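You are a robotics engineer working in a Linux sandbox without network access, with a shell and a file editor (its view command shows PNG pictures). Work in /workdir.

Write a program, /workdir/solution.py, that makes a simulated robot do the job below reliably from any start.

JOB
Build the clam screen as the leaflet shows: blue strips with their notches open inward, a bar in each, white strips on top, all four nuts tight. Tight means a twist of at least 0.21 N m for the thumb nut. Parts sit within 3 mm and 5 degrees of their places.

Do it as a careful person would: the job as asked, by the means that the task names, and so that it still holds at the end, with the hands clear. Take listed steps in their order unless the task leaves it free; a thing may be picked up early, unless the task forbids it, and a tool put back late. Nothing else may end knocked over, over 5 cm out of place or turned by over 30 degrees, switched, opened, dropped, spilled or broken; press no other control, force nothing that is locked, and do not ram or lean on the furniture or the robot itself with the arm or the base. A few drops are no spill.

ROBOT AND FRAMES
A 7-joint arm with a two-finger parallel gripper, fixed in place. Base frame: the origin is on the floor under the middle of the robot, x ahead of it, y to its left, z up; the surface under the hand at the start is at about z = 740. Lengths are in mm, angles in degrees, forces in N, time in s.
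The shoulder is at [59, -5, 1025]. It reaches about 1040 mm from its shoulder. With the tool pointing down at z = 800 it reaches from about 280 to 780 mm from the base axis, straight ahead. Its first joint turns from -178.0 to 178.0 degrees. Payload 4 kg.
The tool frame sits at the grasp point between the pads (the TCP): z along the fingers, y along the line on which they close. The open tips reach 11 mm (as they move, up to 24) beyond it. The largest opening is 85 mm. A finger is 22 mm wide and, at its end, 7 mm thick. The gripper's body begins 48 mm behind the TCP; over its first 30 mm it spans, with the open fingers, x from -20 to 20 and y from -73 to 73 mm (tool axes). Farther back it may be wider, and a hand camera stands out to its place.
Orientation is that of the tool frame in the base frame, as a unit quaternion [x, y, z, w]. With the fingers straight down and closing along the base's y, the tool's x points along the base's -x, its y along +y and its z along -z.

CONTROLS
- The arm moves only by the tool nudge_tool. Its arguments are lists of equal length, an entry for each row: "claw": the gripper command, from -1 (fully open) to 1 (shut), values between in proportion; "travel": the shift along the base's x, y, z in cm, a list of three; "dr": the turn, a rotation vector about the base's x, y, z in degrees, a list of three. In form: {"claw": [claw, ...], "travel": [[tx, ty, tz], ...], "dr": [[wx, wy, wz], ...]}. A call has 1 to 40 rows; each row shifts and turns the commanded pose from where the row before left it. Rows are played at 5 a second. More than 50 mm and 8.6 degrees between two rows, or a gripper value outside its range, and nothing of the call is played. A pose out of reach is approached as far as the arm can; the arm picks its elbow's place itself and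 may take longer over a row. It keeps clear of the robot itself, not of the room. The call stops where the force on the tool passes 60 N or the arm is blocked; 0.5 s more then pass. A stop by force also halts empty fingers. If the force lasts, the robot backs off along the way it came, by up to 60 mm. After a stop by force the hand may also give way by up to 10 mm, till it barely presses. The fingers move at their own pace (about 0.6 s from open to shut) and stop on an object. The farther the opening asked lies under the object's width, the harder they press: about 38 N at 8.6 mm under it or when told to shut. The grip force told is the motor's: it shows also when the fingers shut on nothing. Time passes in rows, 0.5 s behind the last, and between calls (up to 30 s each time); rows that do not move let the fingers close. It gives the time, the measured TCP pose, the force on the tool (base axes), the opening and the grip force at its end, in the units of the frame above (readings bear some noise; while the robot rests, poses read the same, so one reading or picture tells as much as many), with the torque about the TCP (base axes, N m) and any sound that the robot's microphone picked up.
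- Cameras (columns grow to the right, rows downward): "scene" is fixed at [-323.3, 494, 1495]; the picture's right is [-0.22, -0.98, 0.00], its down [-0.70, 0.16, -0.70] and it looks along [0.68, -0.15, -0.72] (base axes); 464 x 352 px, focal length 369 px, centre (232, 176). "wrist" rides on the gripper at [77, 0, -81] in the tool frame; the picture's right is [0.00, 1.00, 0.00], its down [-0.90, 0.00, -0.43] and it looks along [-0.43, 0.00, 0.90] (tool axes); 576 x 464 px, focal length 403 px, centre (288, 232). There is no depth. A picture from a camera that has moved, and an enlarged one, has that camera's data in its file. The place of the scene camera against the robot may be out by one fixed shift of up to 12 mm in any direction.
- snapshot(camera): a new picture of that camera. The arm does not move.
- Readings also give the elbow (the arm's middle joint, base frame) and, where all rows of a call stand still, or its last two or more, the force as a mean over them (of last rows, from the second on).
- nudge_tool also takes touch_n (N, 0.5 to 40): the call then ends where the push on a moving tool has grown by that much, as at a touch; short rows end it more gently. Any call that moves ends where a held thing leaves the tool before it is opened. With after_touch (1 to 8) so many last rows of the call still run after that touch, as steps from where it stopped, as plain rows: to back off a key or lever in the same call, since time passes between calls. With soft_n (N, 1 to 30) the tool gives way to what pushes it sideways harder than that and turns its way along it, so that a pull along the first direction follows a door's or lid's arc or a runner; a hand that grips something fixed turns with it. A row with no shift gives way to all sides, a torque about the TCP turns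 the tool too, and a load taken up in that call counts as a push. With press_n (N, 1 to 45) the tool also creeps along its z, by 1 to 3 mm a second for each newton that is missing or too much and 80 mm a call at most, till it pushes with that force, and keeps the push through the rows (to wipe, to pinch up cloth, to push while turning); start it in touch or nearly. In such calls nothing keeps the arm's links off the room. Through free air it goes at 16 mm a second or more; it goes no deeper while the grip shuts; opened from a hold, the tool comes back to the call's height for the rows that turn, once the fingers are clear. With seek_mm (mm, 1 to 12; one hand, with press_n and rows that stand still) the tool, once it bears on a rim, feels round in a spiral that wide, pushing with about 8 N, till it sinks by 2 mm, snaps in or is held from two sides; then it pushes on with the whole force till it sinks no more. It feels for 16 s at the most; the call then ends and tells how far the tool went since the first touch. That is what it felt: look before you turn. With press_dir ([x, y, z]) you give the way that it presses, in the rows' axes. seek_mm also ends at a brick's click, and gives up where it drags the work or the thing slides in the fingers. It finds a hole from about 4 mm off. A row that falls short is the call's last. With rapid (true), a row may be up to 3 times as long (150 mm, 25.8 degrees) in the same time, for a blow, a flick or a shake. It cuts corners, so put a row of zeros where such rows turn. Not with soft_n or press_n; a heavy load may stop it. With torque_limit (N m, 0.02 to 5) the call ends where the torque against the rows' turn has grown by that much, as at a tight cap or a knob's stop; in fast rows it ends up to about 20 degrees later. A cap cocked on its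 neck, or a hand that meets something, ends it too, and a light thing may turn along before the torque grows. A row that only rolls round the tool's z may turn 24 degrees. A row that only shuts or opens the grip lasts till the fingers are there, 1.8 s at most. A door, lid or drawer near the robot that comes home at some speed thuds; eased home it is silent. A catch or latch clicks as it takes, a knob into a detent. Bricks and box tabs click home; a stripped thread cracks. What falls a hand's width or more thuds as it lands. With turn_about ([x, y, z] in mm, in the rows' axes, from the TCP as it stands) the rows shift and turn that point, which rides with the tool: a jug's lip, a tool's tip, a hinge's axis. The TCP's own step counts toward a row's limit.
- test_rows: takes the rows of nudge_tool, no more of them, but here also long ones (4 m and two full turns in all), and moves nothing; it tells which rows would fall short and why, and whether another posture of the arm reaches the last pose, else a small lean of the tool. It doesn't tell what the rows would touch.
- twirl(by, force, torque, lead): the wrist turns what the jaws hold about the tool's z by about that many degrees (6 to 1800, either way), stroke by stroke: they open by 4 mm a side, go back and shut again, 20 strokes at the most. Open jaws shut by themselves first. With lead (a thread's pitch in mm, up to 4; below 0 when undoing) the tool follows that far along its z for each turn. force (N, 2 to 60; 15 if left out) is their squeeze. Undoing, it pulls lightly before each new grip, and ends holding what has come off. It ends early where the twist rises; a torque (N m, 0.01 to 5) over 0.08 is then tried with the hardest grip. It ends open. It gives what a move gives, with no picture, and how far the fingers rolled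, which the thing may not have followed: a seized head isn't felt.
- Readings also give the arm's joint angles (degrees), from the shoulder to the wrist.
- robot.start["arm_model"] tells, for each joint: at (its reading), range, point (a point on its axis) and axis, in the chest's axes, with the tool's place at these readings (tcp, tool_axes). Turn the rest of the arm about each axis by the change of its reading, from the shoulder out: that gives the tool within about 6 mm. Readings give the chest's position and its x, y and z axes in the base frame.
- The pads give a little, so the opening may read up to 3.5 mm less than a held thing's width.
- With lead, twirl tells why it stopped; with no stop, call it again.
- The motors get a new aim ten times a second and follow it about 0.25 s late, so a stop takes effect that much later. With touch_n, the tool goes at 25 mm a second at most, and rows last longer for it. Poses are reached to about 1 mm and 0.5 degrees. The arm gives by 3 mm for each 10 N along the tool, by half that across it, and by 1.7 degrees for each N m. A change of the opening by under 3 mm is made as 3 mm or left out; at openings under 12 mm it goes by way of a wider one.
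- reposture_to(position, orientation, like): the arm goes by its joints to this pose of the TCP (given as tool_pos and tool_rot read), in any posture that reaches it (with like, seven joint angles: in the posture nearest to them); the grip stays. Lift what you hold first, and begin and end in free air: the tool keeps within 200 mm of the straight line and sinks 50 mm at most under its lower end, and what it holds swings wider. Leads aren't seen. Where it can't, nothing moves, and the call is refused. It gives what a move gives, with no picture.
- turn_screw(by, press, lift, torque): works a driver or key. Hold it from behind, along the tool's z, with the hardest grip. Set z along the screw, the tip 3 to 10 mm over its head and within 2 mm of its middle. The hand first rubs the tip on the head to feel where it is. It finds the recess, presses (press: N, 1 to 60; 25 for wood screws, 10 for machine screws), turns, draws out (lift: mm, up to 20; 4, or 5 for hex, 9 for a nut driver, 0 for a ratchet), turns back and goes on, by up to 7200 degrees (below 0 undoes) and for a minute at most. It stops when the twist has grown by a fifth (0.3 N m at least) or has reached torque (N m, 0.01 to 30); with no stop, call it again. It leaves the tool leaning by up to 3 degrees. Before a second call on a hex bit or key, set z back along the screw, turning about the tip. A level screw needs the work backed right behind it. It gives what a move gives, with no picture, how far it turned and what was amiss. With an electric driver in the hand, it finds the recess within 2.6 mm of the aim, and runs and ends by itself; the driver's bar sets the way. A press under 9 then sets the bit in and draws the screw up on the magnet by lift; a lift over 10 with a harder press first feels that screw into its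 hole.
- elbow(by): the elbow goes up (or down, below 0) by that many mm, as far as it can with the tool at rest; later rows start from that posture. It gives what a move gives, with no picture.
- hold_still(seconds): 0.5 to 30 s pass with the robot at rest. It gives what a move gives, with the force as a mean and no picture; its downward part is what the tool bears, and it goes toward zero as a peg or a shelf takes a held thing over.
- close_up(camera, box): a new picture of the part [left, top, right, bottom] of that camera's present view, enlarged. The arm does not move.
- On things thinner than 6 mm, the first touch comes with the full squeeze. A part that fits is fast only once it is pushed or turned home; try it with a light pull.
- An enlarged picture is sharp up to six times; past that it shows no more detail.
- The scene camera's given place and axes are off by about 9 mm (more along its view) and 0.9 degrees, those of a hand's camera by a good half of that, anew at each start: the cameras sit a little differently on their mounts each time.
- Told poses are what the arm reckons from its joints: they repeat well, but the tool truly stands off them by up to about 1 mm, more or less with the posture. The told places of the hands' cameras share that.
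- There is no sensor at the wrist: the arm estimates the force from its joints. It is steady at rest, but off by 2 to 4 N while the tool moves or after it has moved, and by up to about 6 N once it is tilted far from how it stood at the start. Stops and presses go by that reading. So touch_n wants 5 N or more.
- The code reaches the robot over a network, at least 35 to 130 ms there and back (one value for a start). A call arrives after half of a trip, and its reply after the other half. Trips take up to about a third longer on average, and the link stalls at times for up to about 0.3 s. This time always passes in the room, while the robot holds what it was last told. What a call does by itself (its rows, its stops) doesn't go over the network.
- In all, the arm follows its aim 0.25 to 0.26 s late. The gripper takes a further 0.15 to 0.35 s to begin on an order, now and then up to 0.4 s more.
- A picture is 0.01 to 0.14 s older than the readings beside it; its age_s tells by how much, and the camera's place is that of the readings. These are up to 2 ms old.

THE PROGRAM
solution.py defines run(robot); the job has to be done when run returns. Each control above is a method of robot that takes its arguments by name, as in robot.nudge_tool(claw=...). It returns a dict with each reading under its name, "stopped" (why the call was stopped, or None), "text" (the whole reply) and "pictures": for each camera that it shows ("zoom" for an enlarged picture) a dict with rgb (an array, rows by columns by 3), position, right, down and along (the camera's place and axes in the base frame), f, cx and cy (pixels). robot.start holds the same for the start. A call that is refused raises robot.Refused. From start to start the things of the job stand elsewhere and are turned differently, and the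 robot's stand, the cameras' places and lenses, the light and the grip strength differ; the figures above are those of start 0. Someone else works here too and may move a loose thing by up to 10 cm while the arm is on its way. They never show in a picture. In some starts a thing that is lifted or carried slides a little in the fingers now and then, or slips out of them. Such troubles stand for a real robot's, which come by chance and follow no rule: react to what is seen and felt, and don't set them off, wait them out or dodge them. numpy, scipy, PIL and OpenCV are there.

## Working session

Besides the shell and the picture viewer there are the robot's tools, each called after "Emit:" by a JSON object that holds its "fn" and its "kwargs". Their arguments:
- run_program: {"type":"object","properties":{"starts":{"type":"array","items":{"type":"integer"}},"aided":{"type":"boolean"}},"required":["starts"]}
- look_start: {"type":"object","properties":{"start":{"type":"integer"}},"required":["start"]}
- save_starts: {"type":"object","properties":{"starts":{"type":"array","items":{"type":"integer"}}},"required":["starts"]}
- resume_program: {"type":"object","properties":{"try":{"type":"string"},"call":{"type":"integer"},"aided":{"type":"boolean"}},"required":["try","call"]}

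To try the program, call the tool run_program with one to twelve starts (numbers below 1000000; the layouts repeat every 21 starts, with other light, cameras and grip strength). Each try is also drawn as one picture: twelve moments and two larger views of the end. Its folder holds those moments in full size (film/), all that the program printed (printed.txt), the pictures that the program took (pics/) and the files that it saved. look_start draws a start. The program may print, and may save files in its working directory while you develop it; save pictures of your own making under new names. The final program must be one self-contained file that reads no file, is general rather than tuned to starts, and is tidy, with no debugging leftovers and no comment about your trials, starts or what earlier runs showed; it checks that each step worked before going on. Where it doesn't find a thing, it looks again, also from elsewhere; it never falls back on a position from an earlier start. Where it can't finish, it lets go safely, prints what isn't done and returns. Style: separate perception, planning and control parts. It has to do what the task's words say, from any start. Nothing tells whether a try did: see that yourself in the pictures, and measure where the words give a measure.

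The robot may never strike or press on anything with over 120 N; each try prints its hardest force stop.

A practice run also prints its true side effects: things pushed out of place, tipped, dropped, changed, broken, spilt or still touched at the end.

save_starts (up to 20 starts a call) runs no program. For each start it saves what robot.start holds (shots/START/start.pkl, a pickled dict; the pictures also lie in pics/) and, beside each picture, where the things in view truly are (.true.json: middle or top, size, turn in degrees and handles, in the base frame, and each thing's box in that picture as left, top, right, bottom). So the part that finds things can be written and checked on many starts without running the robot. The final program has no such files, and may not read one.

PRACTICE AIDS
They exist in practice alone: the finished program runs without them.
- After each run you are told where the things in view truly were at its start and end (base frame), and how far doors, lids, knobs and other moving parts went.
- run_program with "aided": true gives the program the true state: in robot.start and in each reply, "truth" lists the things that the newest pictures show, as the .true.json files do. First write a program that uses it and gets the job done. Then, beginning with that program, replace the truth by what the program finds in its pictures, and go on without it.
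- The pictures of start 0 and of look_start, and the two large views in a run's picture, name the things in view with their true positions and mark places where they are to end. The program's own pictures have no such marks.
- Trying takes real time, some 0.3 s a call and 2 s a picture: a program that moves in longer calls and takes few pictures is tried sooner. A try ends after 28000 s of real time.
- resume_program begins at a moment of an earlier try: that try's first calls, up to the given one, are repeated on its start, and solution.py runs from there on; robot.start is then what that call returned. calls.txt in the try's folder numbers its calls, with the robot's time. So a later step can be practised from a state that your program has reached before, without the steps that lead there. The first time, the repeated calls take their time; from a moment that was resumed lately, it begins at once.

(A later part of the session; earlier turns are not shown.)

```bash
cd /workdir && wc src/*.py && cat mk.sh && cat src/00_head.py src/10_view.py
```

```text
   233    846   7070 src/00_head.py
   292   1714  14093 src/10_view.py
   439   3151  24623 src/20_gauge.py
   467   3092  24837 src/30_plan.py
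   111    618   5576 src/40_arm.py
   538   2538  24612 src/50_build.py
  2080  11959 100811 total
#!/bin/bash
# mk.sh [final | extra files...]
cd /workdir
if [ "$1" = final ]; then cat src/*.py > solution.py; else cat src/*.py dev/tail.py "$@" > solution.py; fi
python3 -m py_compile solution.py && wc -l solution.py
"""Builds the clam screen: blue strips, eight bars, white strips, four thumb nuts.

The parts are dimensions, geometry, perception (Chart, Gauge, Eye), planning
(Planner), control (Arm) and the job itself (Builder). Lengths are in mm and
angles in degrees. A part's own x runs along it, its z points up, and its
origin is the middle of its underside.
"""
import contextlib
import copy
import itertools
from dataclasses import dataclass
from functools import cached_property

import cv2
import numpy as np
from scipy.optimize import minimize
from scipy.spatial import ConvexHull
from scipy.spatial.transform import Rotation

# ---------------------------------------------------------------- dimensions

TABLE = 740.0

FRAME_HALF = (166.0, 100.0)
RAIL_INNER, RAIL_TOP = 70.0, 20.0
PLATE_INNER, PLATE_TOP = 162.0, 34.0
STUD_X, STUD_Y = 143.0, 85.0
STUD_SHOULDER, STUD_TOP = 41.0, 57.5

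SIZE = {
    "blue": (316.0, 22.0, 15.2),
    "white": (316.0, 22.0, 10.0),
    "bar": (183.0, 10.0, 10.0),
    "nut": (28.0, 28.0, 17.0),
}
COUNT = {"blue": 2, "bar": 8, "white": 2, "nut": 4}
SEAT = {"blue": 20.0, "bar": 25.0, "white": 35.2, "nut": 45.2}
STRIP_HOLE, NUT_HOLE = 3.65, 3.2
TOOTH_TOP, TEETH_END = 13.0, 122.0
NOTCHES = (np.arange(8) - 3.5) * 31.0
RACK_LIFT, RACK_RAIL = 5.0, 56.0
NUT_ENTRY, THREAD = 6.0, 1.0
HUB, WHEEL = (8.3, 0.0, 5.0), (12.8, 5.0, 16.5)  # the nut's two discs: radius, underside, top
LEAFLET_HALF, LEAFLET_DEPTH, LEAFLET_TOP = 215.0, 157.0, 267.0

FULL_OPENING = 85.0
UP = np.array([0.0, 0.0, 1.0])


class Trouble(Exception):
    """A step did not work out; looking again and retrying may mend it."""


class Slip(Trouble):
    """The held part has left the fingers."""


class Shortfall(Trouble):
    """The arm didn't get to the pose that it was sent to."""


class DeadEnd(Exception):
    """There is no point in trying again."""


# ------------------------------------------------------------------ geometry

def wrap(angle, period=360.0):
    return (angle + period / 2) % period - period / 2


def unit(heading):
    a = np.radians(heading)
    return np.stack([np.cos(a), np.sin(a), np.zeros_like(a)], -1)


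def bearing(vector):
    return float(np.degrees(np.arctan2(vector[1], vector[0])))


def span(a, b):
    """Level distance between two points."""
    return float(np.hypot(a[0] - b[0], a[1] - b[1]))


def euler(axes, *angles):
    return Rotation.from_euler(axes, angles if len(angles) > 1 else angles[0],
                               degrees=True).as_matrix()


def lattice(xs, ys, zs):
    """All points with these coordinates, as rows."""
    axes = np.meshgrid(xs, ys, zs, indexing="ij")
    return np.stack(axes, -1).reshape(-1, 3).astype(float)


def plan_grid(xs, ys, z):
    """Points on a level, as an array of one row for each x."""
    return lattice(xs, ys, z).reshape(len(xs), len(ys), 3)


def nut_outline():
    """Points on the edges of the nut's hub and wheel."""
    spokes = unit(np.arange(0.0, 360.0, 15.0))
    return np.vstack([radius * spokes + z * UP for radius, *heights in (HUB, WHEEL) for z in heights])


class Pose:
    """A rigid placement; calling it maps its own points to the outer frame."""

    def __init__(self, p=(0, 0, 0), R=np.eye(3)):
        self.p = np.array(p, float)
        self.R = np.array(R, float)

    @staticmethod
    def level(x=0.0, y=0.0, z=0.0, heading=0.0):
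        return Pose((x, y, z), euler("z", heading))

    @staticmethod
    def step(six):
        """From a shift and a rotation vector."""
        return Pose(six[:3], Rotation.from_rotvec(six[3:], degrees=True).as_matrix())

    def __call__(self, points):
        return np.asarray(points, float) @ self.R.T + self.p

    def __matmul__(self, other):
        return Pose(self(other.p), self.R @ other.R)

    @property
    def inverse(self):
        return Pose(-self.p @ self.R, self.R.T)

    @property
    def heading(self):
        return bearing(self.R[:, 0])

    @property
    def tilt(self):
        return float(np.degrees(np.arccos(np.clip(self.R[2, 2], -1, 1))))

    def moved(self, shift):
        return Pose(self.p + shift, self.R)

    def at_height(self, z):
        return Pose((self.p[0], self.p[1], z), self.R)

    def turn_to(self, other):
        return Rotation.from_matrix(other.R @ self.R.T).as_rotvec(degrees=True)

    def toward(self, other, share):
        turn = Rotation.from_rotvec(share * self.turn_to(other), degrees=True)
        return Pose(self.p + share * (other.p - self.p), turn.as_matrix() @ self.R)


@dataclass
class Box:
    pose: Pose
    low: tuple
    high: tuple

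    def distances(self, points):
        """How far each point lies outside it; negative within."""
        local = self.pose.inverse(points)
        gap = np.maximum(self.low - local, local - self.high)
        return np.linalg.norm(np.maximum(gap, 0), axis=-1) + np.minimum(gap.max(-1), 0)

    def distance(self, points):
        return float(self.distances(points).min())

    def outline(self, margin=0.0, count=9):
        """Points along its four edges in x, with a margin on all sides but the lower."""
        (x0, y0, z0), (x1, y1, z1) = np.subtract(self.low, (margin, margin, 0)), np.add(self.high, margin)
        return self.pose(lattice(np.linspace(x0, x1, count), (y0, y1), (z0, z1)))


def frame_area(frame, margin=0.0):
    x, y = np.add(FRAME_HALF, margin)
    return Box(frame, (-x, -y, -50), (x, y, 50))


def end_plates(frame):
    return [Box(frame @ Pose.level(heading=heading), (PLATE_INNER, -FRAME_HALF[1], 0), (*FRAME_HALF, PLATE_TOP))
            for heading in (0, 180)]


@dataclass(eq=False)
class Part:
    """A loose, held or fitted part; wall is the closed side of a blue strip in its own y."""
    kind: str
    pose: Pose
    wall: int = 0
    score: float = 1.0

    def at(self, pose):
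        return Part(self.kind, pose, self.wall, self.score)

    def within(self, outer):
        return self.at(outer @ self.pose)

    def turned(self, angle):
        """The same part, described with its x pointing another way."""
        wall = self.wall if angle == 0 else -self.wall
        return Part(self.kind, self.pose @ Pose.level(heading=angle), wall, self.score)

    @property
    def box(self):
        length, width, height = SIZE[self.kind]
        return Box(self.pose, (-length / 2, -width / 2, 0), (length / 2, width / 2, height))

    @property
    def axis(self):
        """The two ends of the line through its middle."""
        length, _, height = SIZE[self.kind]
        return self.pose(lattice((-length / 2, length / 2), 0, height / 2))

    def outline(self, margin=0.0, count=9):
        return self.box.outline(margin, count)


FINGERS_DOWN = np.diag([1.0, -1.0, -1.0])


def hand_pose(p, heading, pitch=0.0, roll=0.0):
    """The tool pointing down, camera toward heading; pitch swings the fingers that way."""
    return Pose(p, euler("ZXY", heading, roll, -pitch) @ FINGERS_DOWN)


def hand_angles(pose):
    heading, roll, pitch = Rotation.from_matrix(pose.R @ FINGERS_DOWN).as_euler("ZXY", degrees=True)
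    return heading, -pitch, roll


# ---------------------------------------------------------------- perception

def fingertip(opening):
    """How far the fingers reach beyond the TCP."""
    return float(np.interp(opening, (0, 30, 55, FULL_OPENING), (23, 22, 18, 10)))


def ramp(value, low, high):
    return np.clip((value - low) / (high - low), 0, 1)


def told_pose(picture):
    axes = np.c_[picture["right"], picture["down"], picture["along"]]
    return Pose(picture["position"], Rotation.from_matrix(axes).as_matrix())


class View:
    """A wrist picture, the hand's pose when it was taken, and what hides the table in it."""

    def __init__(self, picture, eye, reading, opening):
        self.rgb = picture["rgb"].astype(np.float32)
        self.focal = picture["f"]
        self.middle = np.array([picture["cx"], picture["cy"]]) - 0.5
        self.eye, self.told, self.reading = eye, told_pose(picture), reading
        self.clear = np.zeros(self.rgb.shape[:2], np.uint8)
        self.clear[3:-3, 3:-3] = 1
        self._hide_fingers(opening)

    @property
    def tool(self):
        return self.told.moved(-self.eye.offset) @ self.eye.nominal.inverse

    @property
    def camera(self):
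        return self.tool @ self.eye.mount

    def project(self, points, camera=None):
        local = (camera or self.camera).inverse(points)
        return self.middle + self.focal * local[..., :2] / np.maximum(local[..., 2:], 5.0)

    def cast(self, pixels, z):
        """Where the rays of these pixels meet the level z, at most 1.2 m from the camera."""
        flat = (np.asarray(pixels, float) - self.middle) / self.focal
        camera = self.camera
        rays = np.concatenate([flat, np.ones_like(flat[..., :1])], -1) @ camera.R.T
        return camera.p + rays * np.minimum((camera.p[2] - z) / np.maximum(-rays[..., 2:], 1e-3), 1200)

    def without(self, things):
        """The same view with these parts or boxes blanked out."""
        view = copy.copy(self)
        view.clear = self.clear.copy()
        for thing in things:
            outline = thing.outline(1.0)
            for k in range(0, len(outline) - 4, 4):
                view._hide(outline[k:k + 8])
        return view

    def shows(self, points):
        return bool(self.read(self.clear, self.project(points))[1].all())

    def _hide(self, points):
        if self.camera.inverse(points)[:, 2].min() > 10:
            hull = cv2.convexHull(self.project(points).round().astype(np.int32))
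            cv2.fillConvexPoly(self.clear, hull, 0)

    def _hide_fingers(self, opening):
        slack, tip, inner = 2.0, fingertip(opening), opening / 2
        for side in (-1, 1):
            joints = ((11, inner + 8, tip), (11, inner + 22, tip - 22), (20, inner + 45, tip - 62))
            self._hide(self.tool(np.vstack([
                lattice((-x - slack, x + slack), (side * (inner - slack), side * (y + slack)), z + slack)
                for x, y, z in joints])))

    def read(self, image, pixels):
        """Values of an image at pixels, and whether these show the scene."""
        pixels = np.asarray(pixels, np.float32)
        grid = pixels if pixels.ndim == 3 else pixels.reshape(1, -1, 2)
        values = cv2.remap(image, grid, None, cv2.INTER_LINEAR, borderMode=cv2.BORDER_REPLICATE)
        seen = cv2.remap(self.clear, grid, None, cv2.INTER_NEAREST) > 0
        shape = pixels.shape[:-1]
        return values.reshape(shape + image.shape[2:]), seen.reshape(shape)

    @cached_property
    def table_colour(self):
        pixels = self.rgb[::4, ::4].reshape(-1, 3)
        green = pixels[:, 1] > 1.15 * np.maximum(pixels[:, 0], pixels[:, 2]) + 4
        if green.mean() > 0.03:
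            self.eye.table_colour = np.percentile(pixels[green], 60, axis=0)
        return self.eye.table_colour

    @cached_property
    def tones(self):
        """Contrast images, about 1 on the named colour and 0 on its usual background."""
        red, green, blue = cv2.split(cv2.GaussianBlur(self.rgb, (0, 0), 0.7))
        table = self.table_colour
        greenness = (green - (red + blue) / 2) / (table[1] - (table[0] + table[2]) / 2)
        light = (red + green + blue + 30) / (table.sum() + 30)
        blueness = (blue - (red + green) / 2) / (0.8 * table[1])
        return {
            "steel": -greenness,
            "blue": blueness,
            "white": (red - table[0]) / (0.8 * table[1]),
            "grey": ramp(greenness / light, 0.8, 0.15) * ramp(blueness / light, 0.65, 0.3),
            "brass": ramp((red - blue) / (red + green + blue + 30), 0.13, 0.24) * (red > green),
            "light": light,
        }

    @cached_property
    def classes(self):
        """How far each pixel belongs to each of CLASSES."""
        tones = self.tones
        light, grey = tones["light"], tones["grey"] * (1 - tones["brass"])
        return cv2.merge([ramp(-tones["steel"] / light, 0.15, 0.8), ramp(tones["blue"] / light, 0.3, 0.65),
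                          grey, grey * ramp(light, 1.05, 1.35), grey * ramp(light, 0.95, 0.7), tones["brass"]])


CLASSES = ("green", "blue", "grey", "white", "dark", "brass")
LAYERS = CLASSES + ("off table",)


@dataclass
class Template:
    """How a thing looks from above: patches (colour mix, x0, x1, y0, y1) on a level."""
    level: float
    period: float
    cell: float
    patches: list
    enough: float = 0.7  # the least score that counts
    inset: float = 0.0   # how far inside the table's edge its middle has to be


def mirrored(mix, *boxes):
    """Patches and their mirror images in both axes."""
    images = {(*sorted((sx * x0, sx * x1)), *sorted((sy * y0, sy * y1)))
              for x0, x1, y0, y1 in boxes for sx in (-1, 1) for sy in (-1, 1)}
    return [(mix, *box) for box in sorted(images)]


def ground(*others):
    """The table, what lies beyond its edge, or less surely these other colours."""
    return {"green": 1.0, "off table": 0.85, **dict.fromkeys(others, 0.6)}


def strip_template(kind, level, *others):
    return Template(level, 180, 3, mirrored({kind: 1.0}, (0, 135, -9, 9), (135, 156, -9, 9))
                    + mirrored(ground(*others), (0, 150, 14, 21), (161, 171, -9, 9)))


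GREY, SOLID, DARK = {"grey": 1.0}, {"grey": 1.0, "blue": 1.0}, {"dark": 1.0}
TEMPLATES = {
    "blue": strip_template("blue", 10, "grey"),
    "white": strip_template("white", 8, "blue", "dark"),
    "bar": Template(12, 180, 2, mirrored(GREY, (0, 45, -3, 3), (72, 90, -3, 3))
                    + mirrored(ground("blue"), (70, 92, 5, 13), (93, 103, -4, 4))),
    "nut": Template(12, 0, 2, mirrored(DARK, (0, 10, 0, 10))
                    + mirrored(ground("blue", "white"), (16, 23, -6, 6), (-6, 6, 16, 23), (11, 18, 11, 18))),
    "frame": Template(20, 180, 4, mirrored(SOLID, (0, 120, 73, 97), (120, 140, 73, 97), (140, 160, 73, 97))
                      + mirrored(ground(), (0, 144, 48, 64), (120, 144, -48, 48))
                      + mirrored(ground("white"), (0, 150, 104, 116))
                      + mirrored(ground("white", "blue"), (172, 184, -96, 96)), inset=75),
    "leaflet": Template(0, 360, 6, [({"white": 1.0}, 2, 14, y, y + 105) for y in range(-210, 210, 105)]
                        + [(GREY, 14, 80, -200, 200), (ground("dark"), -12, -2, -200, 200),
                           (ground(), -6, 8, 220, 240), (ground(), -6, 8, -240, -220)]),
}


def fallen_template(kind, mix, others, half_width, slack):
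    """A part that may lie on anything, and at any height: its colour, with others all round."""
    length, _, height = SIZE[kind]
    end = length / 2
    return Template(height / 2, 180, 2, mirrored(mix, (0, end / 2, -half_width, half_width),
                                                 (end / 2, end - slack, -half_width, half_width))
                    + mirrored(others, (0, end - slack, half_width, half_width + 6),
                               (end + slack, end + slack + 10, -half_width, half_width)), 0.56)


ANYTHING = dict.fromkeys(("green", "blue", "grey", "off table"), 1.0)
FALLEN = {
    "blue": fallen_template("blue", {"blue": 1.0}, {**ANYTHING, "blue": 0.0}, 12, 7),
    "white": fallen_template("white", {"white": 1.0}, {**ANYTHING, "white": -1.0}, 11.5, 7),
    "bar": fallen_template("bar", GREY, {**ANYTHING, "grey": 0.0}, 4.2, 4),
    "nut": Template(8.5, 0, 2, mirrored({**DARK, "brass": 1.0}, (0, 10, 0, 10))
                    + mirrored({**ANYTHING, "dark": -1.0}, (15, 21, -6, 6), (-6, 6, 15, 21), (11, 17, 11, 17)), 0.6),
}


def likeness(fits):
    """One score from the fits of all patches; the worst of them counts extra."""
    return 0.6 * np.mean(fits, 0) + 0.4 * np.min(fits, 0)


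def same_place(kind, a, b):
    x, y, _ = np.abs(b.inverse(a.p))
    return (x < SIZE[kind][0] / 2 + 8 and y < SIZE[kind][1] / 2 + 10) if kind in SIZE else x + y < 200


class Chart:
    """Finds things in a view by laying templates over it, seen from above.

    Given inset (how far inside the table's edge places lie), it looks for things on the table only, and
    what lies beyond the edge counts as background whatever its colour.
    """

    UNSEEN = 0.45

    def __init__(self, view, inset=None, templates=TEMPLATES):
        self.view, self.inset, self.templates = view, inset, templates

    def colours(self, points):
        """The colour classes at these places, and whether they are in sight."""
        return self.view.read(self.view.classes, self.view.project(points))

    def _fits(self, points, mixes):
        classes, seen = self.colours(points)
        weights = np.array([[mix.get(name, 0.0) for name in LAYERS] for mix in mixes], np.float32)
        fits = classes @ weights[:, :-1].T
        if self.inset and weights[:, -1].any():
            fits = np.maximum(fits, (self.inset(points) < 0)[..., None] * weights[:, -1])
        return np.where(seen[..., None], np.clip(fits, 0, 1), np.float32(self.UNSEEN))

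    def find(self, kind, near=None, within=150.0, lift=0.0):
        """(score, pose) of each thing of this kind, best first; lift is its height off the table."""
        template = self.templates[kind]
        z = TABLE + template.level + lift
        if near is None:
            rows, columns = self.view.clear.shape
            outline = self.view.cast(lattice((0, columns), (0, rows), 0)[:, :2], z)
            near = outline.mean(0)
            within = min(600.0, max(span(corner, near) for corner in outline) * 0.8)
        found = []
        for pose in self._peaks(template, near, within, z):
            if all(not same_place(kind, pose, other) for _, other in found):
                score, pose = self.polish(kind, pose.at_height(TABLE + lift))
                if score > template.enough and all(not same_place(kind, pose, other) for _, other in found):
                    found.append((score, pose))
        return sorted(found, key=lambda item: -item[0])

    def share(self, name, points):
        """How much of these places has the named colour."""
        classes, seen = self.colours(points)
        return float(classes[seen, CLASSES.index(name)].mean()) if seen.any() else 0.0

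    def _peaks(self, template, middle, within, z):
        mixes = [patch[0] for patch in template.patches]
        distinct = [mix for k, mix in enumerate(mixes) if mix not in mixes[:k]]
        boxes = np.rint(np.array([patch[1:] for patch in template.patches]) / template.cell).astype(int)
        rim, half = np.abs(boxes).max() + 1, int(within / template.cell)
        steps = np.arange(-half - rim, half + rim + 1) * template.cell
        size, count = len(steps), 2 * half + 1
        chart = self._fits(plan_grid(middle[0] + steps, middle[1] + steps, z), distinct)
        layers = [np.ascontiguousarray(chart[..., k]) for k in range(len(distinct))]
        peaks = []
        for heading in np.arange(0, max(template.period, 1), 3.0):
            turn = cv2.getRotationMatrix2D(((size - 1) / 2,) * 2, -heading, 1.0)
            sums = [cv2.integral(cv2.warpAffine(layer, turn, (size, size)), sdepth=cv2.CV_32F) for layer in layers]
            fits = []
            for mix, (x0, x1, y0, y1) in zip(mixes, boxes + rim):
                s = sums[distinct.index(mix)]
                strips = s[x1:x1 + count] - s[x0:x0 + count]
                fits.append((strips[:, y1:y1 + count] - strips[:, y0:y0 + count]) / np.float32((x1 - x0) * (y1 - y0)))
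            score = likeness(fits)
            best = (score > template.enough - 0.08) & (score >= cv2.dilate(score, np.ones((9, 9), np.uint8)))
            axes = Pose.level(middle[0], middle[1], z, heading)
            places = axes((np.argwhere(best) - half - 0.5) * template.cell @ np.eye(2, 3))
            keep = self.inset(places) > template.inset if self.inset else slice(None)
            peaks += [(value, Pose(place, axes.R)) for value, place in zip(score[best][keep], places[keep])]
        return [pose for _, pose in sorted(peaks, key=lambda peak: -peak[0])[:80]]

    def polish(self, kind, pose):
        """The best fit of the template close to this pose, and its score."""
        template = self.templates[kind]
        samples = [lattice(np.linspace(x0, x1, int(min((x1 - x0) / 1.5, 16)) + 2),
                           np.linspace(y0, y1, int(min((y1 - y0) / 1.5, 16)) + 2), template.level)
                   for _, x0, x1, y0, y1 in template.patches]
        owner = np.repeat(np.arange(len(samples)), [len(s) for s in samples])
        points, mixes = np.vstack(samples), [patch[0] for patch in template.patches]

        def fits(at):
            values = self._fits(at(points), mixes)[np.arange(len(owner)), owner]
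            return np.bincount(owner, values) / np.bincount(owner)

        moves = [(1, 0, 0), (0, 1, 0), (0, 0, 0.5)][:3 if template.period else 2]
        best = fits(pose).mean()
        for scale in (2.0, 2.0, 1.0, 1.0, 0.5, 0.25):
            for (x, y, turn), way in itertools.product(moves, (scale, -scale)):
                trial = pose @ Pose.level(x * way, y * way, 0, turn * way)
                value = fits(trial).mean()
                if value > best:
                    best, pose = value, trial
        return float(likeness(fits(pose))), pose
```

```bash
cd /workdir && cat src/20_gauge.py
```

```text
def straight_edge(start, end, outward, count):
    """Model points of an edge, as rows of (place, outward normal, direction)."""
    along = np.subtract(end, start) / np.linalg.norm(np.subtract(end, start))
    return np.array([(point, outward, along) for point in np.linspace(start, end, count)], float)


def hole_edge(middle, radius):
    spokes = unit(np.arange(0.0, 360.0, 15.0))
    return np.stack([middle + radius * spokes, -spokes, np.cross(UP, spokes)], 1)


FRAME_EDGES = np.concatenate(
    [straight_edge((-156, side * y, RAIL_TOP - 0.7), (156, side * y, RAIL_TOP - 0.7), (0, side * out, 0), 79)
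     for side in (-1, 1) for y, out in ((RAIL_INNER, -1), (FRAME_HALF[1], 1))]
    + [straight_edge((side * x, -reach, PLATE_TOP - 0.5), (side * x, reach, PLATE_TOP - 0.5), (side * out, 0, 0), 40)
       for side in (-1, 1) for x, out, reach in ((PLATE_INNER, -1, 60), (FRAME_HALF[0], 1, 96))])


class Trace:
    """Where model edges really lie in a view: the steepest drop of a tone outward of each point."""

    def __init__(self, view, tone, pose, edges, reach, least=0.1):
        spots = view.project(pose(edges[:, 0]))
        along = view.project(pose(edges[:, 0] + edges[:, 2])) - spots
        across = np.c_[-along[:, 1], along[:, 0]] / (np.linalg.norm(along, axis=1)[:, None] + 1e-9)
        outward = view.project(pose(edges[:, 0] + edges[:, 1])) - spots
        across *= np.sign((outward * across).sum(1))[:, None]
        steps = np.arange(-reach - 1.25, reach + 1.3, 0.25)
        profile, seen = view.read(tone, spots[:, None] + across[:, None] * steps[:, None])
        drop = (profile[:, :-8] - profile[:, 8:]) * (seen[:, :-8] & seen[:, 8:])
        rows, peak = np.arange(len(edges)), drop[:, 1:-1].argmax(1) + 1
        before, at, after = (drop[rows, peak + k] for k in (-1, 0, 1))
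        offset = steps[4:-4][peak] + 0.125 * (before - after) / np.minimum(before - 2 * at + after, -1e-6)
        self.in_sight = seen[:, np.abs(steps) <= 2].all(1)
        self.found = self.in_sight & (at > least) & (at >= before) & (at >= after)
        self.view, self.points, self.across = view, edges[self.found, 0], across[self.found]
        self.pixels = (spots + across * offset[:, None])[self.found]

    def misses(self, pose, camera=None):
        return ((self.view.project(pose(self.points), camera) - self.pixels) * self.across).sum(1)

    def agreeing(self, pose, tolerance=1.2):
        """For each model point, whether an edge was found where this pose has it."""
        agree = self.found.copy()
        agree[self.found] = np.abs(self.misses(pose)) < tolerance
        return agree


def robust_fit(misses, spread, start, scale):
    """The parameters that best explain pixel misses; spread is how far each is expected to stray."""
    spread, x = np.array(spread, float), np.array(start, float)
    for _ in range(3):
        miss = misses(x)
        slopes = np.array([(misses(x + step) - miss) / 1e-3 for step in np.diag(spread * 1e-3)]).T
        change = np.zeros(len(x))
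        for _ in range(4):
            weighted = slopes.T / (scale ** 2 + (miss + slopes @ change) ** 2)
            change = -np.linalg.solve(weighted @ slopes + np.eye(len(x)), weighted @ miss + x / spread)
        x += change * spread
    return x


def fit_edges(view, tone, guess, edges, spread, reaches, least=0.1):
    """The pose near guess at which the edges fit the view, and the last trace."""
    x = np.zeros(6)
    for reach in reaches:
        trace = Trace(view, tone, guess @ Pose.step(x), edges, reach, least)
        x = robust_fit(lambda six: trace.misses(guess @ Pose.step(six)), spread, x, max(0.5, reach / 4))
    return guess @ Pose.step(x), trace


class Gauge:
    """Measures things whose place is roughly known, to a fraction of a millimetre."""

    FIXED = 1e-3

    def __init__(self, view):
        self.view = view

    def frame(self, guess, covers, doubt=1.5):
        """The frame's pose from the edges that the covering parts leave in sight."""
        view = self.view.without(covers)
        reach = doubt * 3 * view.focal / (view.camera.p[2] - TABLE - RAIL_TOP)
        spread = (doubt, doubt, self.FIXED, self.FIXED, self.FIXED, doubt / 5)
        pose, trace = fit_edges(view, view.tones["steel"], guess, FRAME_EDGES, spread, (reach + 2, reach / 2 + 2, 2))
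        agreeing = trace.agreeing(pose).sum()
        if agreeing < max(10, 0.45 * trace.in_sight.sum()):
            raise Trouble("the frame is not where it was")
        return Pose.level(*pose.p[:2], TABLE, pose.heading)

    def part(self, part, held):
        """The pose of a part that lies level, or that is held and may have slid or tipped."""
        measure = {"blue": self._strip, "white": self._strip, "bar": self._bar, "nut": self._nut}[part.kind]
        return measure(part, held)

    def _plan_view(self, image, pose, xs, ys, z):
        return self.view.read(image, self.view.project(pose(plan_grid(xs, ys, z))))

    def _hole(self, tone, pose, middle, radius, reach):
        """The pose shifted so that middle lies on the darkest round hole nearby, and its contrast."""
        cell, rim = 0.25, radius + 2.5
        xs, ys = (np.arange(-r - rim, r + rim + 0.01, cell) for r in reach)
        values, seen = self._plan_view(tone, pose, middle[0] + xs, middle[1] + ys, middle[2])
        if not seen.any():
            return pose, 0.0
        around = np.arange(-rim, rim + 0.01, cell)
        distance = np.hypot(around[:, None], around) - radius
        inside, outside = (distance > -1.6) & (distance < 0), (distance > 0) & (distance < 1.6)
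        kernel = (outside / outside.sum() - inside / inside.sum()).astype(np.float32)
        whole = cv2.filter2D(seen.astype(np.float32), -1, np.abs(kernel) / 2, borderType=cv2.BORDER_CONSTANT)
        contrast = cv2.filter2D(values, -1, kernel) * (whole > 0.97)
        i, j = np.unravel_index(contrast.argmax(), contrast.shape)
        return pose @ Pose((xs[i], ys[j], 0)), float(contrast[i, j])

    def _strip(self, part, held):
        length, width, height = SIZE[part.kind]
        tone, hole = self.view.tones[part.kind], np.array([STUD_X, 0, height])
        face, seen = self._plan_view(tone, part.pose, np.arange(100.0, 156), np.arange(-8.0, 9), height)
        top = np.percentile(face[seen], 75) if seen.any() else 0
        if top < 0.3:
            raise Trouble(f"no {part.kind} strip where it should be")
        pose, contrast = self._hole(ramp(tone / top, 0.55, 0.95).astype(np.float32), part.pose, hole, STRIP_HOLE, (25, 6))
        if contrast < 0.3:
            raise Trouble(f"the {part.kind} strip's hole is not in sight")
        edges = np.concatenate([hole_edge(hole, STRIP_HOLE), self._strip_side(part, -1), self._strip_side(part, 1)])
        spread = (3, 3, 6, 0.3, 4, 2) if held else (3, 3, 0.5, self.FIXED, self.FIXED, 3)
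        pose, trace = fit_edges(self.view, tone / top, pose, edges[edges[:, 0, 0] > 0], spread, (10, 5, 2, 2))
        if trace.agreeing(pose).sum() < max(30, 0.45 * trace.in_sight.sum()):
            raise Trouble(f"the {part.kind} strip's edges don't fit")
        return pose

    @staticmethod
    def _strip_side(part, side):
        """The level stretches of a strip's upper edge on one side."""
        length, width, height = SIZE[part.kind]
        end, y = length / 2 - 2, side * width / 2
        runs = [(-end, end, height)]
        if part.kind == "blue":
            runs = [(-end, -TEETH_END - 3, height), (TEETH_END + 3, end, height)]
            runs += ([(4 - TEETH_END, TEETH_END - 4, TOOTH_TOP)] if side == part.wall
                     else [(x + 9, x + 22, TOOTH_TOP) for x in NOTCHES[:-1]])
        return np.concatenate([straight_edge((x0, y, z), (x1, y, z), (0, side, 0), int((x1 - x0) / 2)) for x0, x1, z in runs])

    def _bar_sides(self, pose, start):
        """The outline of a bar's bright middle as the camera sees it."""
        length, _, height = SIZE["bar"]
        _, y, z = pose.inverse(self.view.camera.p) - height / 2 * UP
        return np.concatenate([
            straight_edge((start, *(4.2 * out + (0, height / 2))), (length / 2 - 4, *(4.2 * out + (0, height / 2))), (0, *out), 40)
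            for out in np.array([(z, -y), (-z, y)]) / np.hypot(y, z)])

    def strip_lift(self, part):
        """How far the higher end of a strip stands off this pose, in a slanted view; None if it isn't there."""
        far_side = -np.sign(part.pose.inverse(self.view.camera.p)[1])
        spread = (self.FIXED, 0.4, 8, self.FIXED, 4, 0.1)
        pose, trace = fit_edges(self.view, self.view.tones[part.kind], part.pose, self._strip_side(part, far_side),
                                spread, (16, 7, 4, 2))
        if trace.agreeing(pose, 1.5).sum() < max(20, 0.5 * trace.in_sight.sum()):
            return None
        ends = lattice((-STUD_X, STUD_X), 0, 0)
        return float(np.abs(pose(ends) - part.pose(ends))[:, 2].max())

    def wall_beyond(self, bar):
        """How much blue wall shows beyond the worse end of a bar, from above; None if the bar isn't there.

        A bar that rests on a wall instead of in the notch hides it.
        """
        half, cell, tones = SIZE["bar"][0] / 2, 0.25, self.view.tones
        body, _ = self._plan_view(tones["grey"], bar.pose, np.arange(6 - half, half - 6), np.arange(-3, 3.1, 0.5), 5.0)
        if body.mean() < 0.5:
            return None
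        widths, top = [], TOOTH_TOP + SEAT["blue"] - SEAT["bar"]
        for end in (-1, 1):
            blue, _ = self._plan_view(tones["blue"] / tones["light"], bar.pose, end * (half + np.arange(-5, 9, cell)),
                                      np.arange(-10, 10.1, 0.5), top)
            teeth = np.median(blue[:20, [0, 1, -2, -1]])
            widths.append((blue[:, 8:-8] > 0.5 * max(teeth, 0.3)).sum(0).min() * cell)
        return float(min(widths))

    def _bar(self, part, held):
        grey, (length, _, height) = self.view.tones["grey"], SIZE["bar"]
        shoulder, cell = length / 2 - 1, 0.5
        xs, ys = np.arange(shoulder - 50, shoulder + 30, cell), np.arange(-15, 15.1, cell)
        values, seen = self._plan_view(grey, part.pose, xs, ys, height - 2)
        across = np.convolve(values[:60].mean(0), np.r_[-np.ones(8), np.ones(17), -np.ones(8)], "valid")
        middle = across.argmax() + 16
        beyond = np.convolve((values[:, middle - 4:middle + 5].mean(1) < 0.5) & seen[:, middle], np.ones(4), "valid") == 4
        if not beyond.any() or beyond.argmax() < 30:
            raise Trouble("no bar end where it should be")
        pose = part.pose @ Pose((xs[beyond.argmax()] - length / 2, ys[middle], 0))
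        sides = [self._bar_sides(pose, -30)]
        ends = [straight_edge((shoulder, side * 2.8, 8.8), (shoulder, side * 3.4, 8.8), (1, 0, 0), 4) for side in (-1, 1)]
        spread = (3, 3, self.FIXED, self.FIXED, self.FIXED, 1 if held else 3)
        pose, trace = fit_edges(self.view, grey, pose, np.concatenate(ends + sides), spread, (7, 4, 3))
        agree = trace.agreeing(pose, 2.5)
        if agree[:8].sum() < 3 or agree.sum() < 0.4 * trace.in_sight.sum():
            raise Trouble("the bar's edges don't fit")
        return pose

    def _nut(self, part, held):
        light, hole = np.minimum(self.view.tones["light"], 0.8), np.array([0, 0, SIZE["nut"][2]])
        face, seen = self._plan_view(light, part.pose, np.arange(-9.0, 10), np.arange(-9.0, 10), hole[2])
        tone = np.minimum(light / np.median(face), 1.15).astype(np.float32)
        pose, contrast = self._hole(tone, part.pose, hole, NUT_HOLE, (8, 3 if held else 8))
        if contrast < 0.12:
            raise Trouble("no nut where it should be")
        spread = (2, 2) + (self.FIXED,) * 4
        return fit_edges(self.view, tone, pose, hole_edge(hole, NUT_HOLE), spread, (3, 2), 0.05)[0]

    def wall_side(self, pose):
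        """The side of a blue strip, +1 or -1 in its own y, on which the notches are closed."""
        xs = np.arange(-TEETH_END + 4, TEETH_END - 4, 1.0)
        roughness = []
        for side in (-1, 1):
            light, seen = self._plan_view(self.view.tones["light"], pose, xs, side * np.array([8.0, 8.5, 9.0]), TOOTH_TOP)
            waves = [np.exp(2j * np.pi * k * xs / (NOTCHES[1] - NOTCHES[0])) for k in (1, 2, 3)]
            weight = seen.all(1)
            if weight.sum() < 90:
                raise Trouble("too little of the blue strip is in sight")
            swing = (light.mean(1) - light[weight].mean()) * weight
            roughness.append(np.linalg.norm([swing @ wave for wave in waves]) / weight.sum())
        if max(roughness) < 1.5 * min(roughness):
            raise Trouble("can't tell which way the notches open")
        return 1 if roughness[1] < roughness[0] else -1


ON_TABLE = 0.03  # weight of the guess that a fallen part lies on the table, against that of one line of sight


def triangulate(sightings):
    """A part's place in space from (view, level part) pairs, the first from above and the others from its sides."""
    view, first = sightings[0]
    local, length, half = first.pose.inverse, SIZE[first.kind][0], SIZE[first.kind][2] / 2
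    eyes = local([view.camera.p for view, _ in sightings])
    normals = np.array([np.cross(*(local(part.axis) - eye)) for eye, (_, part) in zip(eyes, sightings)])
    normals = np.vstack([normals / np.linalg.norm(normals, axis=1)[:, None], ON_TABLE * UP])
    anchors = np.vstack([eyes, local((0, 0, TABLE + half))])
    near, far = (np.r_[x, np.linalg.lstsq(normals[:, 1:], (normals * (anchors - (x, 0, 0))).sum(1), rcond=None)[0]]
                 for x in (-length / 2, length / 2))
    middle, along = (near + far) / 2, (far - near) / np.linalg.norm(far - near)
    rises = np.array([near[2], far[2]]) - half
    middle[0] = ((eyes[0, 0] - (near[0], far[0])) * rises).mean() / (eyes[0, 2] - half)
    turn = euler("ZY", bearing(along), -np.degrees(np.arcsin(along[2])))
    return first.at(first.pose @ Pose(middle, turn) @ Pose(-half * UP))


def disc_cover(eye, points, radius, low, high):
    """How far an upright disc hides each of these points from the eye, or lies behind it."""
    rays = points - eye
    enter, leave = (eye[:2] + rays[:, :2] * (z - eye[2]) / rays[:, 2:] for z in (low, high))
    way = leave - enter
    share = np.clip(-(enter * way).sum(1) / (way * way).sum(1), 0, 1)
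    return ramp(np.linalg.norm(enter + share[:, None] * way, axis=1), radius + 0.6, radius - 0.6)


def meeting_point(sightings):
    """Where the lines of sight to a part's middle come closest to each other."""
    eyes = np.array([view.camera.p for view, _ in sightings])
    rays = np.array([part.axis.mean(0) for _, part in sightings]) - eyes
    across = [np.eye(3) - np.outer(ray, ray) / (ray @ ray) for ray in rays] + [ON_TABLE ** 2 * np.outer(UP, UP)]
    return np.linalg.solve(sum(across), sum(block @ anchor for block, anchor in zip(across, [*eyes, TABLE * UP])))


def nut_lie(sightings):
    """A nut's true pose: of the ways it can rest, the one whose dark wheel and brass hub fit the views best."""
    half = SIZE["nut"][2] / 2
    start = np.maximum(meeting_point(sightings), (-np.inf, -np.inf, TABLE + half))
    steps = np.arange(-24.0, 24.1, 1.2)
    points = start + lattice(steps, steps, 0)
    samples = []
    for view, _ in sightings:
        colours, seen = Chart(view).colours(points)
        light = view.read(view.tones["light"], view.project(points[seen]))[0]
        green, dark, brass = (colours[seen, CLASSES.index(name)] for name in ("green", "dark", "brass"))
        dark = np.maximum(ramp(dark, 0.5, 0.95), ramp(light, 0.42, 0.32) * (1 - brass))
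        weight = np.maximum(green + dark + brass, 0.25).clip(max=1)  # other colours may lie in front of the nut
        samples.append((view.camera.p, points[seen], dark, brass, weight))

    def misfit(middle, turn):
        local, total = (Pose(middle, turn) @ Pose(-half * UP)).inverse, 0.0
        for camera, places, dark, brass, weight in samples:
            eye = local(camera)
            hub, wheel = (disc_cover(eye, local(places), *disc) for disc in (HUB, WHEEL))
            hub, wheel = (hub * (1 - wheel), wheel) if eye[2] > HUB[2] else (hub, wheel * (1 - hub))
            total += weight @ ((wheel - dark) ** 2 + 6 * (hub - brass) ** 2)
        return total

    tipped = np.degrees(np.arctan2(HUB[2], WHEEL[0] - HUB[0]))
    turns = [np.eye(3), euler("y", 180)] + [euler("ZY", heading, tilt)
                                            for heading in range(0, 360, 15) for tilt in (tipped, 90)]
    bounds = start[:, None] + [(-12, 12), (-12, 12), (max(-20, TABLE + half - 2 - start[2]), 15)]
    search = {"method": "Nelder-Mead", "bounds": bounds,
              "options": {"initial_simplex": start + 3 * np.eye(4, 3), "xatol": 0.3, "fatol": 2.0}}
    fit, turn = min(((minimize(misfit, start, (turn,), **search), turn) for turn in turns),
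                    key=lambda item: item[0].fun)
    return Part("nut", Pose(fit.x, turn) @ Pose(-half * UP))


class Eye:
    """The wrist camera; learns how it really sits on the hand."""

    def __init__(self, robot, arm):
        self.robot, self.arm = robot, arm
        self.offset = np.zeros(3)
        self.table_colour = np.array([115, 175, 125], np.float32)
        self.nominal = self.mount = arm.pose.inverse @ told_pose(robot.start["pictures"]["wrist"])

    def look(self):
        picture = self.robot.snapshot(camera="wrist")["pictures"]["wrist"]
        return View(picture, self, self.arm.pose, self.arm.width)

    def tie_to_arm(self, views):
        """Splits the gap between told camera places and arm readings into mount and fixed offset."""
        rows = np.vstack([np.c_[v.reading.R, np.eye(3)] for v in views] + [np.eye(6)[3:] * [[0.1], [0.1], [1.0]]])
        gaps = np.concatenate([v.told.p - v.reading.p for v in views] + [np.zeros(3)])
        place, self.offset = np.linalg.lstsq(rows, gaps, rcond=None)[0].reshape(2, 3)
        turn = Rotation.from_matrix([v.reading.R.T @ v.told.R for v in views]).mean().as_matrix()
        self.nominal, self.mount = Pose(place, turn), Pose(place, turn) @ self.nominal.inverse @ self.mount

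    def calibrate(self, views, frame, reaches):
        """Fits the camera's mount and the bare frame's pose to these views; returns the latter."""
        x = np.r_[(self.nominal.inverse @ self.mount).p,
                  Rotation.from_matrix(self.nominal.R.T @ self.mount.R).as_rotvec(degrees=True), 0, 0, 0]

        def unpack(values):
            return self.nominal @ Pose.step(values[:6]), frame @ Pose.level(*values[6:8], 0, values[8])

        def misses(values):
            mount, pose = unpack(values)
            return np.concatenate([trace.misses(pose, tool @ mount) for trace, tool in zip(traces, tools)])

        tools, pose = [view.tool for view in views], frame
        for reach in reaches:
            pixels = [max(2.0, reach * view.focal / (view.camera.p[2] - TABLE)) for view in views]
            traces = [Trace(view, view.tones["steel"], pose, FRAME_EDGES[::2], r) for view, r in zip(views, pixels)]
            x = robust_fit(misses, (8, 8, 8, 0.5, 0.5, 0.5, 20, 20, 5), x, max(0.5, max(pixels) / 4))
            self.mount, pose = unpack(x)
        if any(trace.agreeing(pose).sum() < 0.5 * trace.in_sight.sum() for trace in traces):
            raise Trouble("the frame looks different from view to view")
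        return pose


CELL = 10
SURROUNDINGS = plan_grid(np.arange(-500, 1400, CELL), np.arange(-1000, 1400, CELL), TABLE)


class Scene:
    """What is known of the things on the table; fitted parts are kept in the frame's axes."""

    def __init__(self):
        self.frame = self.leaflet = self.table = self.bare = None
        self.loose, self.fitted = [], []

    @property
    def covers(self):
        return [part.within(self.frame) for part in self.fitted]

    def of_kind(self, kind):
        return [part for part in self.loose if part.kind == kind]

    def forget(self, part):
        self.loose = [other for other in self.loose if other is not part]

    def inset(self, points):
        """How far inside the table's edge these points lie."""
        return -(np.asarray(points)[..., :2] @ self.table[:, :2].T + self.table[:, 2]).max(-1)

    def note_fixtures(self, views):
        """Finds the frame, the leaflet and the table's edge; returns whether all were seen."""
        found = [[item for view in views for item in Chart(view).find(kind)] for kind in ("frame", "leaflet")]
        if all(found):
            self.frame, self.leaflet = (max(items, key=lambda item: item[0])[1] for items in found)
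            self._note_table(views)
        return all(found)

    def _note_table(self, views):
        """Takes the largest green area for the bare table, and its hull for the table's edge."""
        green = np.zeros(SURROUNDINGS.shape[:2], np.uint8)
        for view in views:
            classes, seen = Chart(view).colours(SURROUNDINGS)
            green |= cv2.erode((seen & (classes[..., 0] > 0.9)).astype(np.uint8), np.ones((2, 2), np.uint8))
        _, labels = cv2.connectedComponents(green)
        self.bare = labels == np.bincount(labels.ravel())[1:].argmax() + 1
        self.table = ConvexHull(SURROUNDINGS[self.bare, :2]).equations

    def note_covered_table(self):
        """Counts the table under the frame, the strips and the nuts as bare, since these may be gone later."""
        for box in [frame_area(self.frame)] + [part.box for part in self.loose if part.kind != "bar"]:
            self.bare |= box.distances(SURROUNDINGS) < 25

    def parts_in(self, view, kind):
        """The parts of this kind that are seen to lie flat on the table or in the rack."""
        chart = Chart(view.without(self.covers), self.inset)
        parts = [Part(kind, pose, 0, score) for score, pose in chart.find(kind)]
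        for part in parts:
            if kind == "bar" and chart.share("grey", part.pose(lattice((-RACK_RAIL, RACK_RAIL), (-11, 11), 10))) > 0.6:
                part.pose = part.pose.moved(RACK_LIFT * UP)
        return [part for part in parts if self._plausible(part)]

    def note_parts(self, view):
        """Renews the loose parts from a view; returns those that it shows whole."""
        view, whole = view.without(self.covers), []
        self.loose = [part for part in self.loose if not view.shows(part.outline(4))]
        for part in (part for kind in SIZE for part in self.parts_in(view, kind)):
            twins = [other for other in self.of_kind(part.kind) if same_place(part.kind, other.pose, part.pose)]
            shown = view.shows(part.outline(4))
            if shown or all(part.score > twin.score for twin in twins):
                self.loose = [other for other in self.loose if other not in twins] + [part]
                whole += [part] * shown
        return whole

    def stranger_in(self, view, kind, near=None, within=None):
        """A part of this kind that is none of the known ones, as it would lie if level; None if there is none."""
        known = [part for part in self.loose + self.covers if part.kind == kind]
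        chart = Chart(view.without(known + end_plates(self.frame) * (kind == "bar")), self.inset, FALLEN)
        parts = [Part(kind, pose, 0, score) for lift in (0, 18, 36) for score, pose in chart.find(kind, near, within, lift)]
        parts = [part for part in parts if self._plausible(part) and not self._is_rack(part)]
        return max(parts, key=lambda part: part.score, default=None)

    def lying_flat(self, views, part):
        """The loose part that this one is, if it is seen to lie on the table the right way up; otherwise None."""
        slack = {"white": 9, "nut": 7}.get(part.kind, 4)
        for other in (other for view in views for other in self.parts_in(view, part.kind)):
            if span(other.pose.p, part.pose.p) < 12 and part.pose.tilt < 4 and (part.axis - other.axis)[:, 2].mean() < slack:
                return other
        return None

    def _is_rack(self, part):
        """Whether a find is one of the rails that the loose bars lie on."""
        ends = [bar.pose.inverse(part.axis)[:, 0] for bar in self.of_kind("bar") if bar.pose.p[2] > TABLE + 1]
        return part.kind == "bar" and any(np.abs(xs - side * RACK_RAIL).max() < 20 for xs in ends for side in (-1, 1))

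    def _plausible(self, part):
        """Whether a find lies on the table and not behind the leaflet; at the very edge it has to be a clear one."""
        x, y, _ = self.leaflet.inverse(part.pose.p)
        on_table = self.inset(part.pose.p) > (0 if part.score > 0.86 else 15)
        return on_table and (x < 0 or abs(y) > LEAFLET_HALF + 0.2 * x)
```

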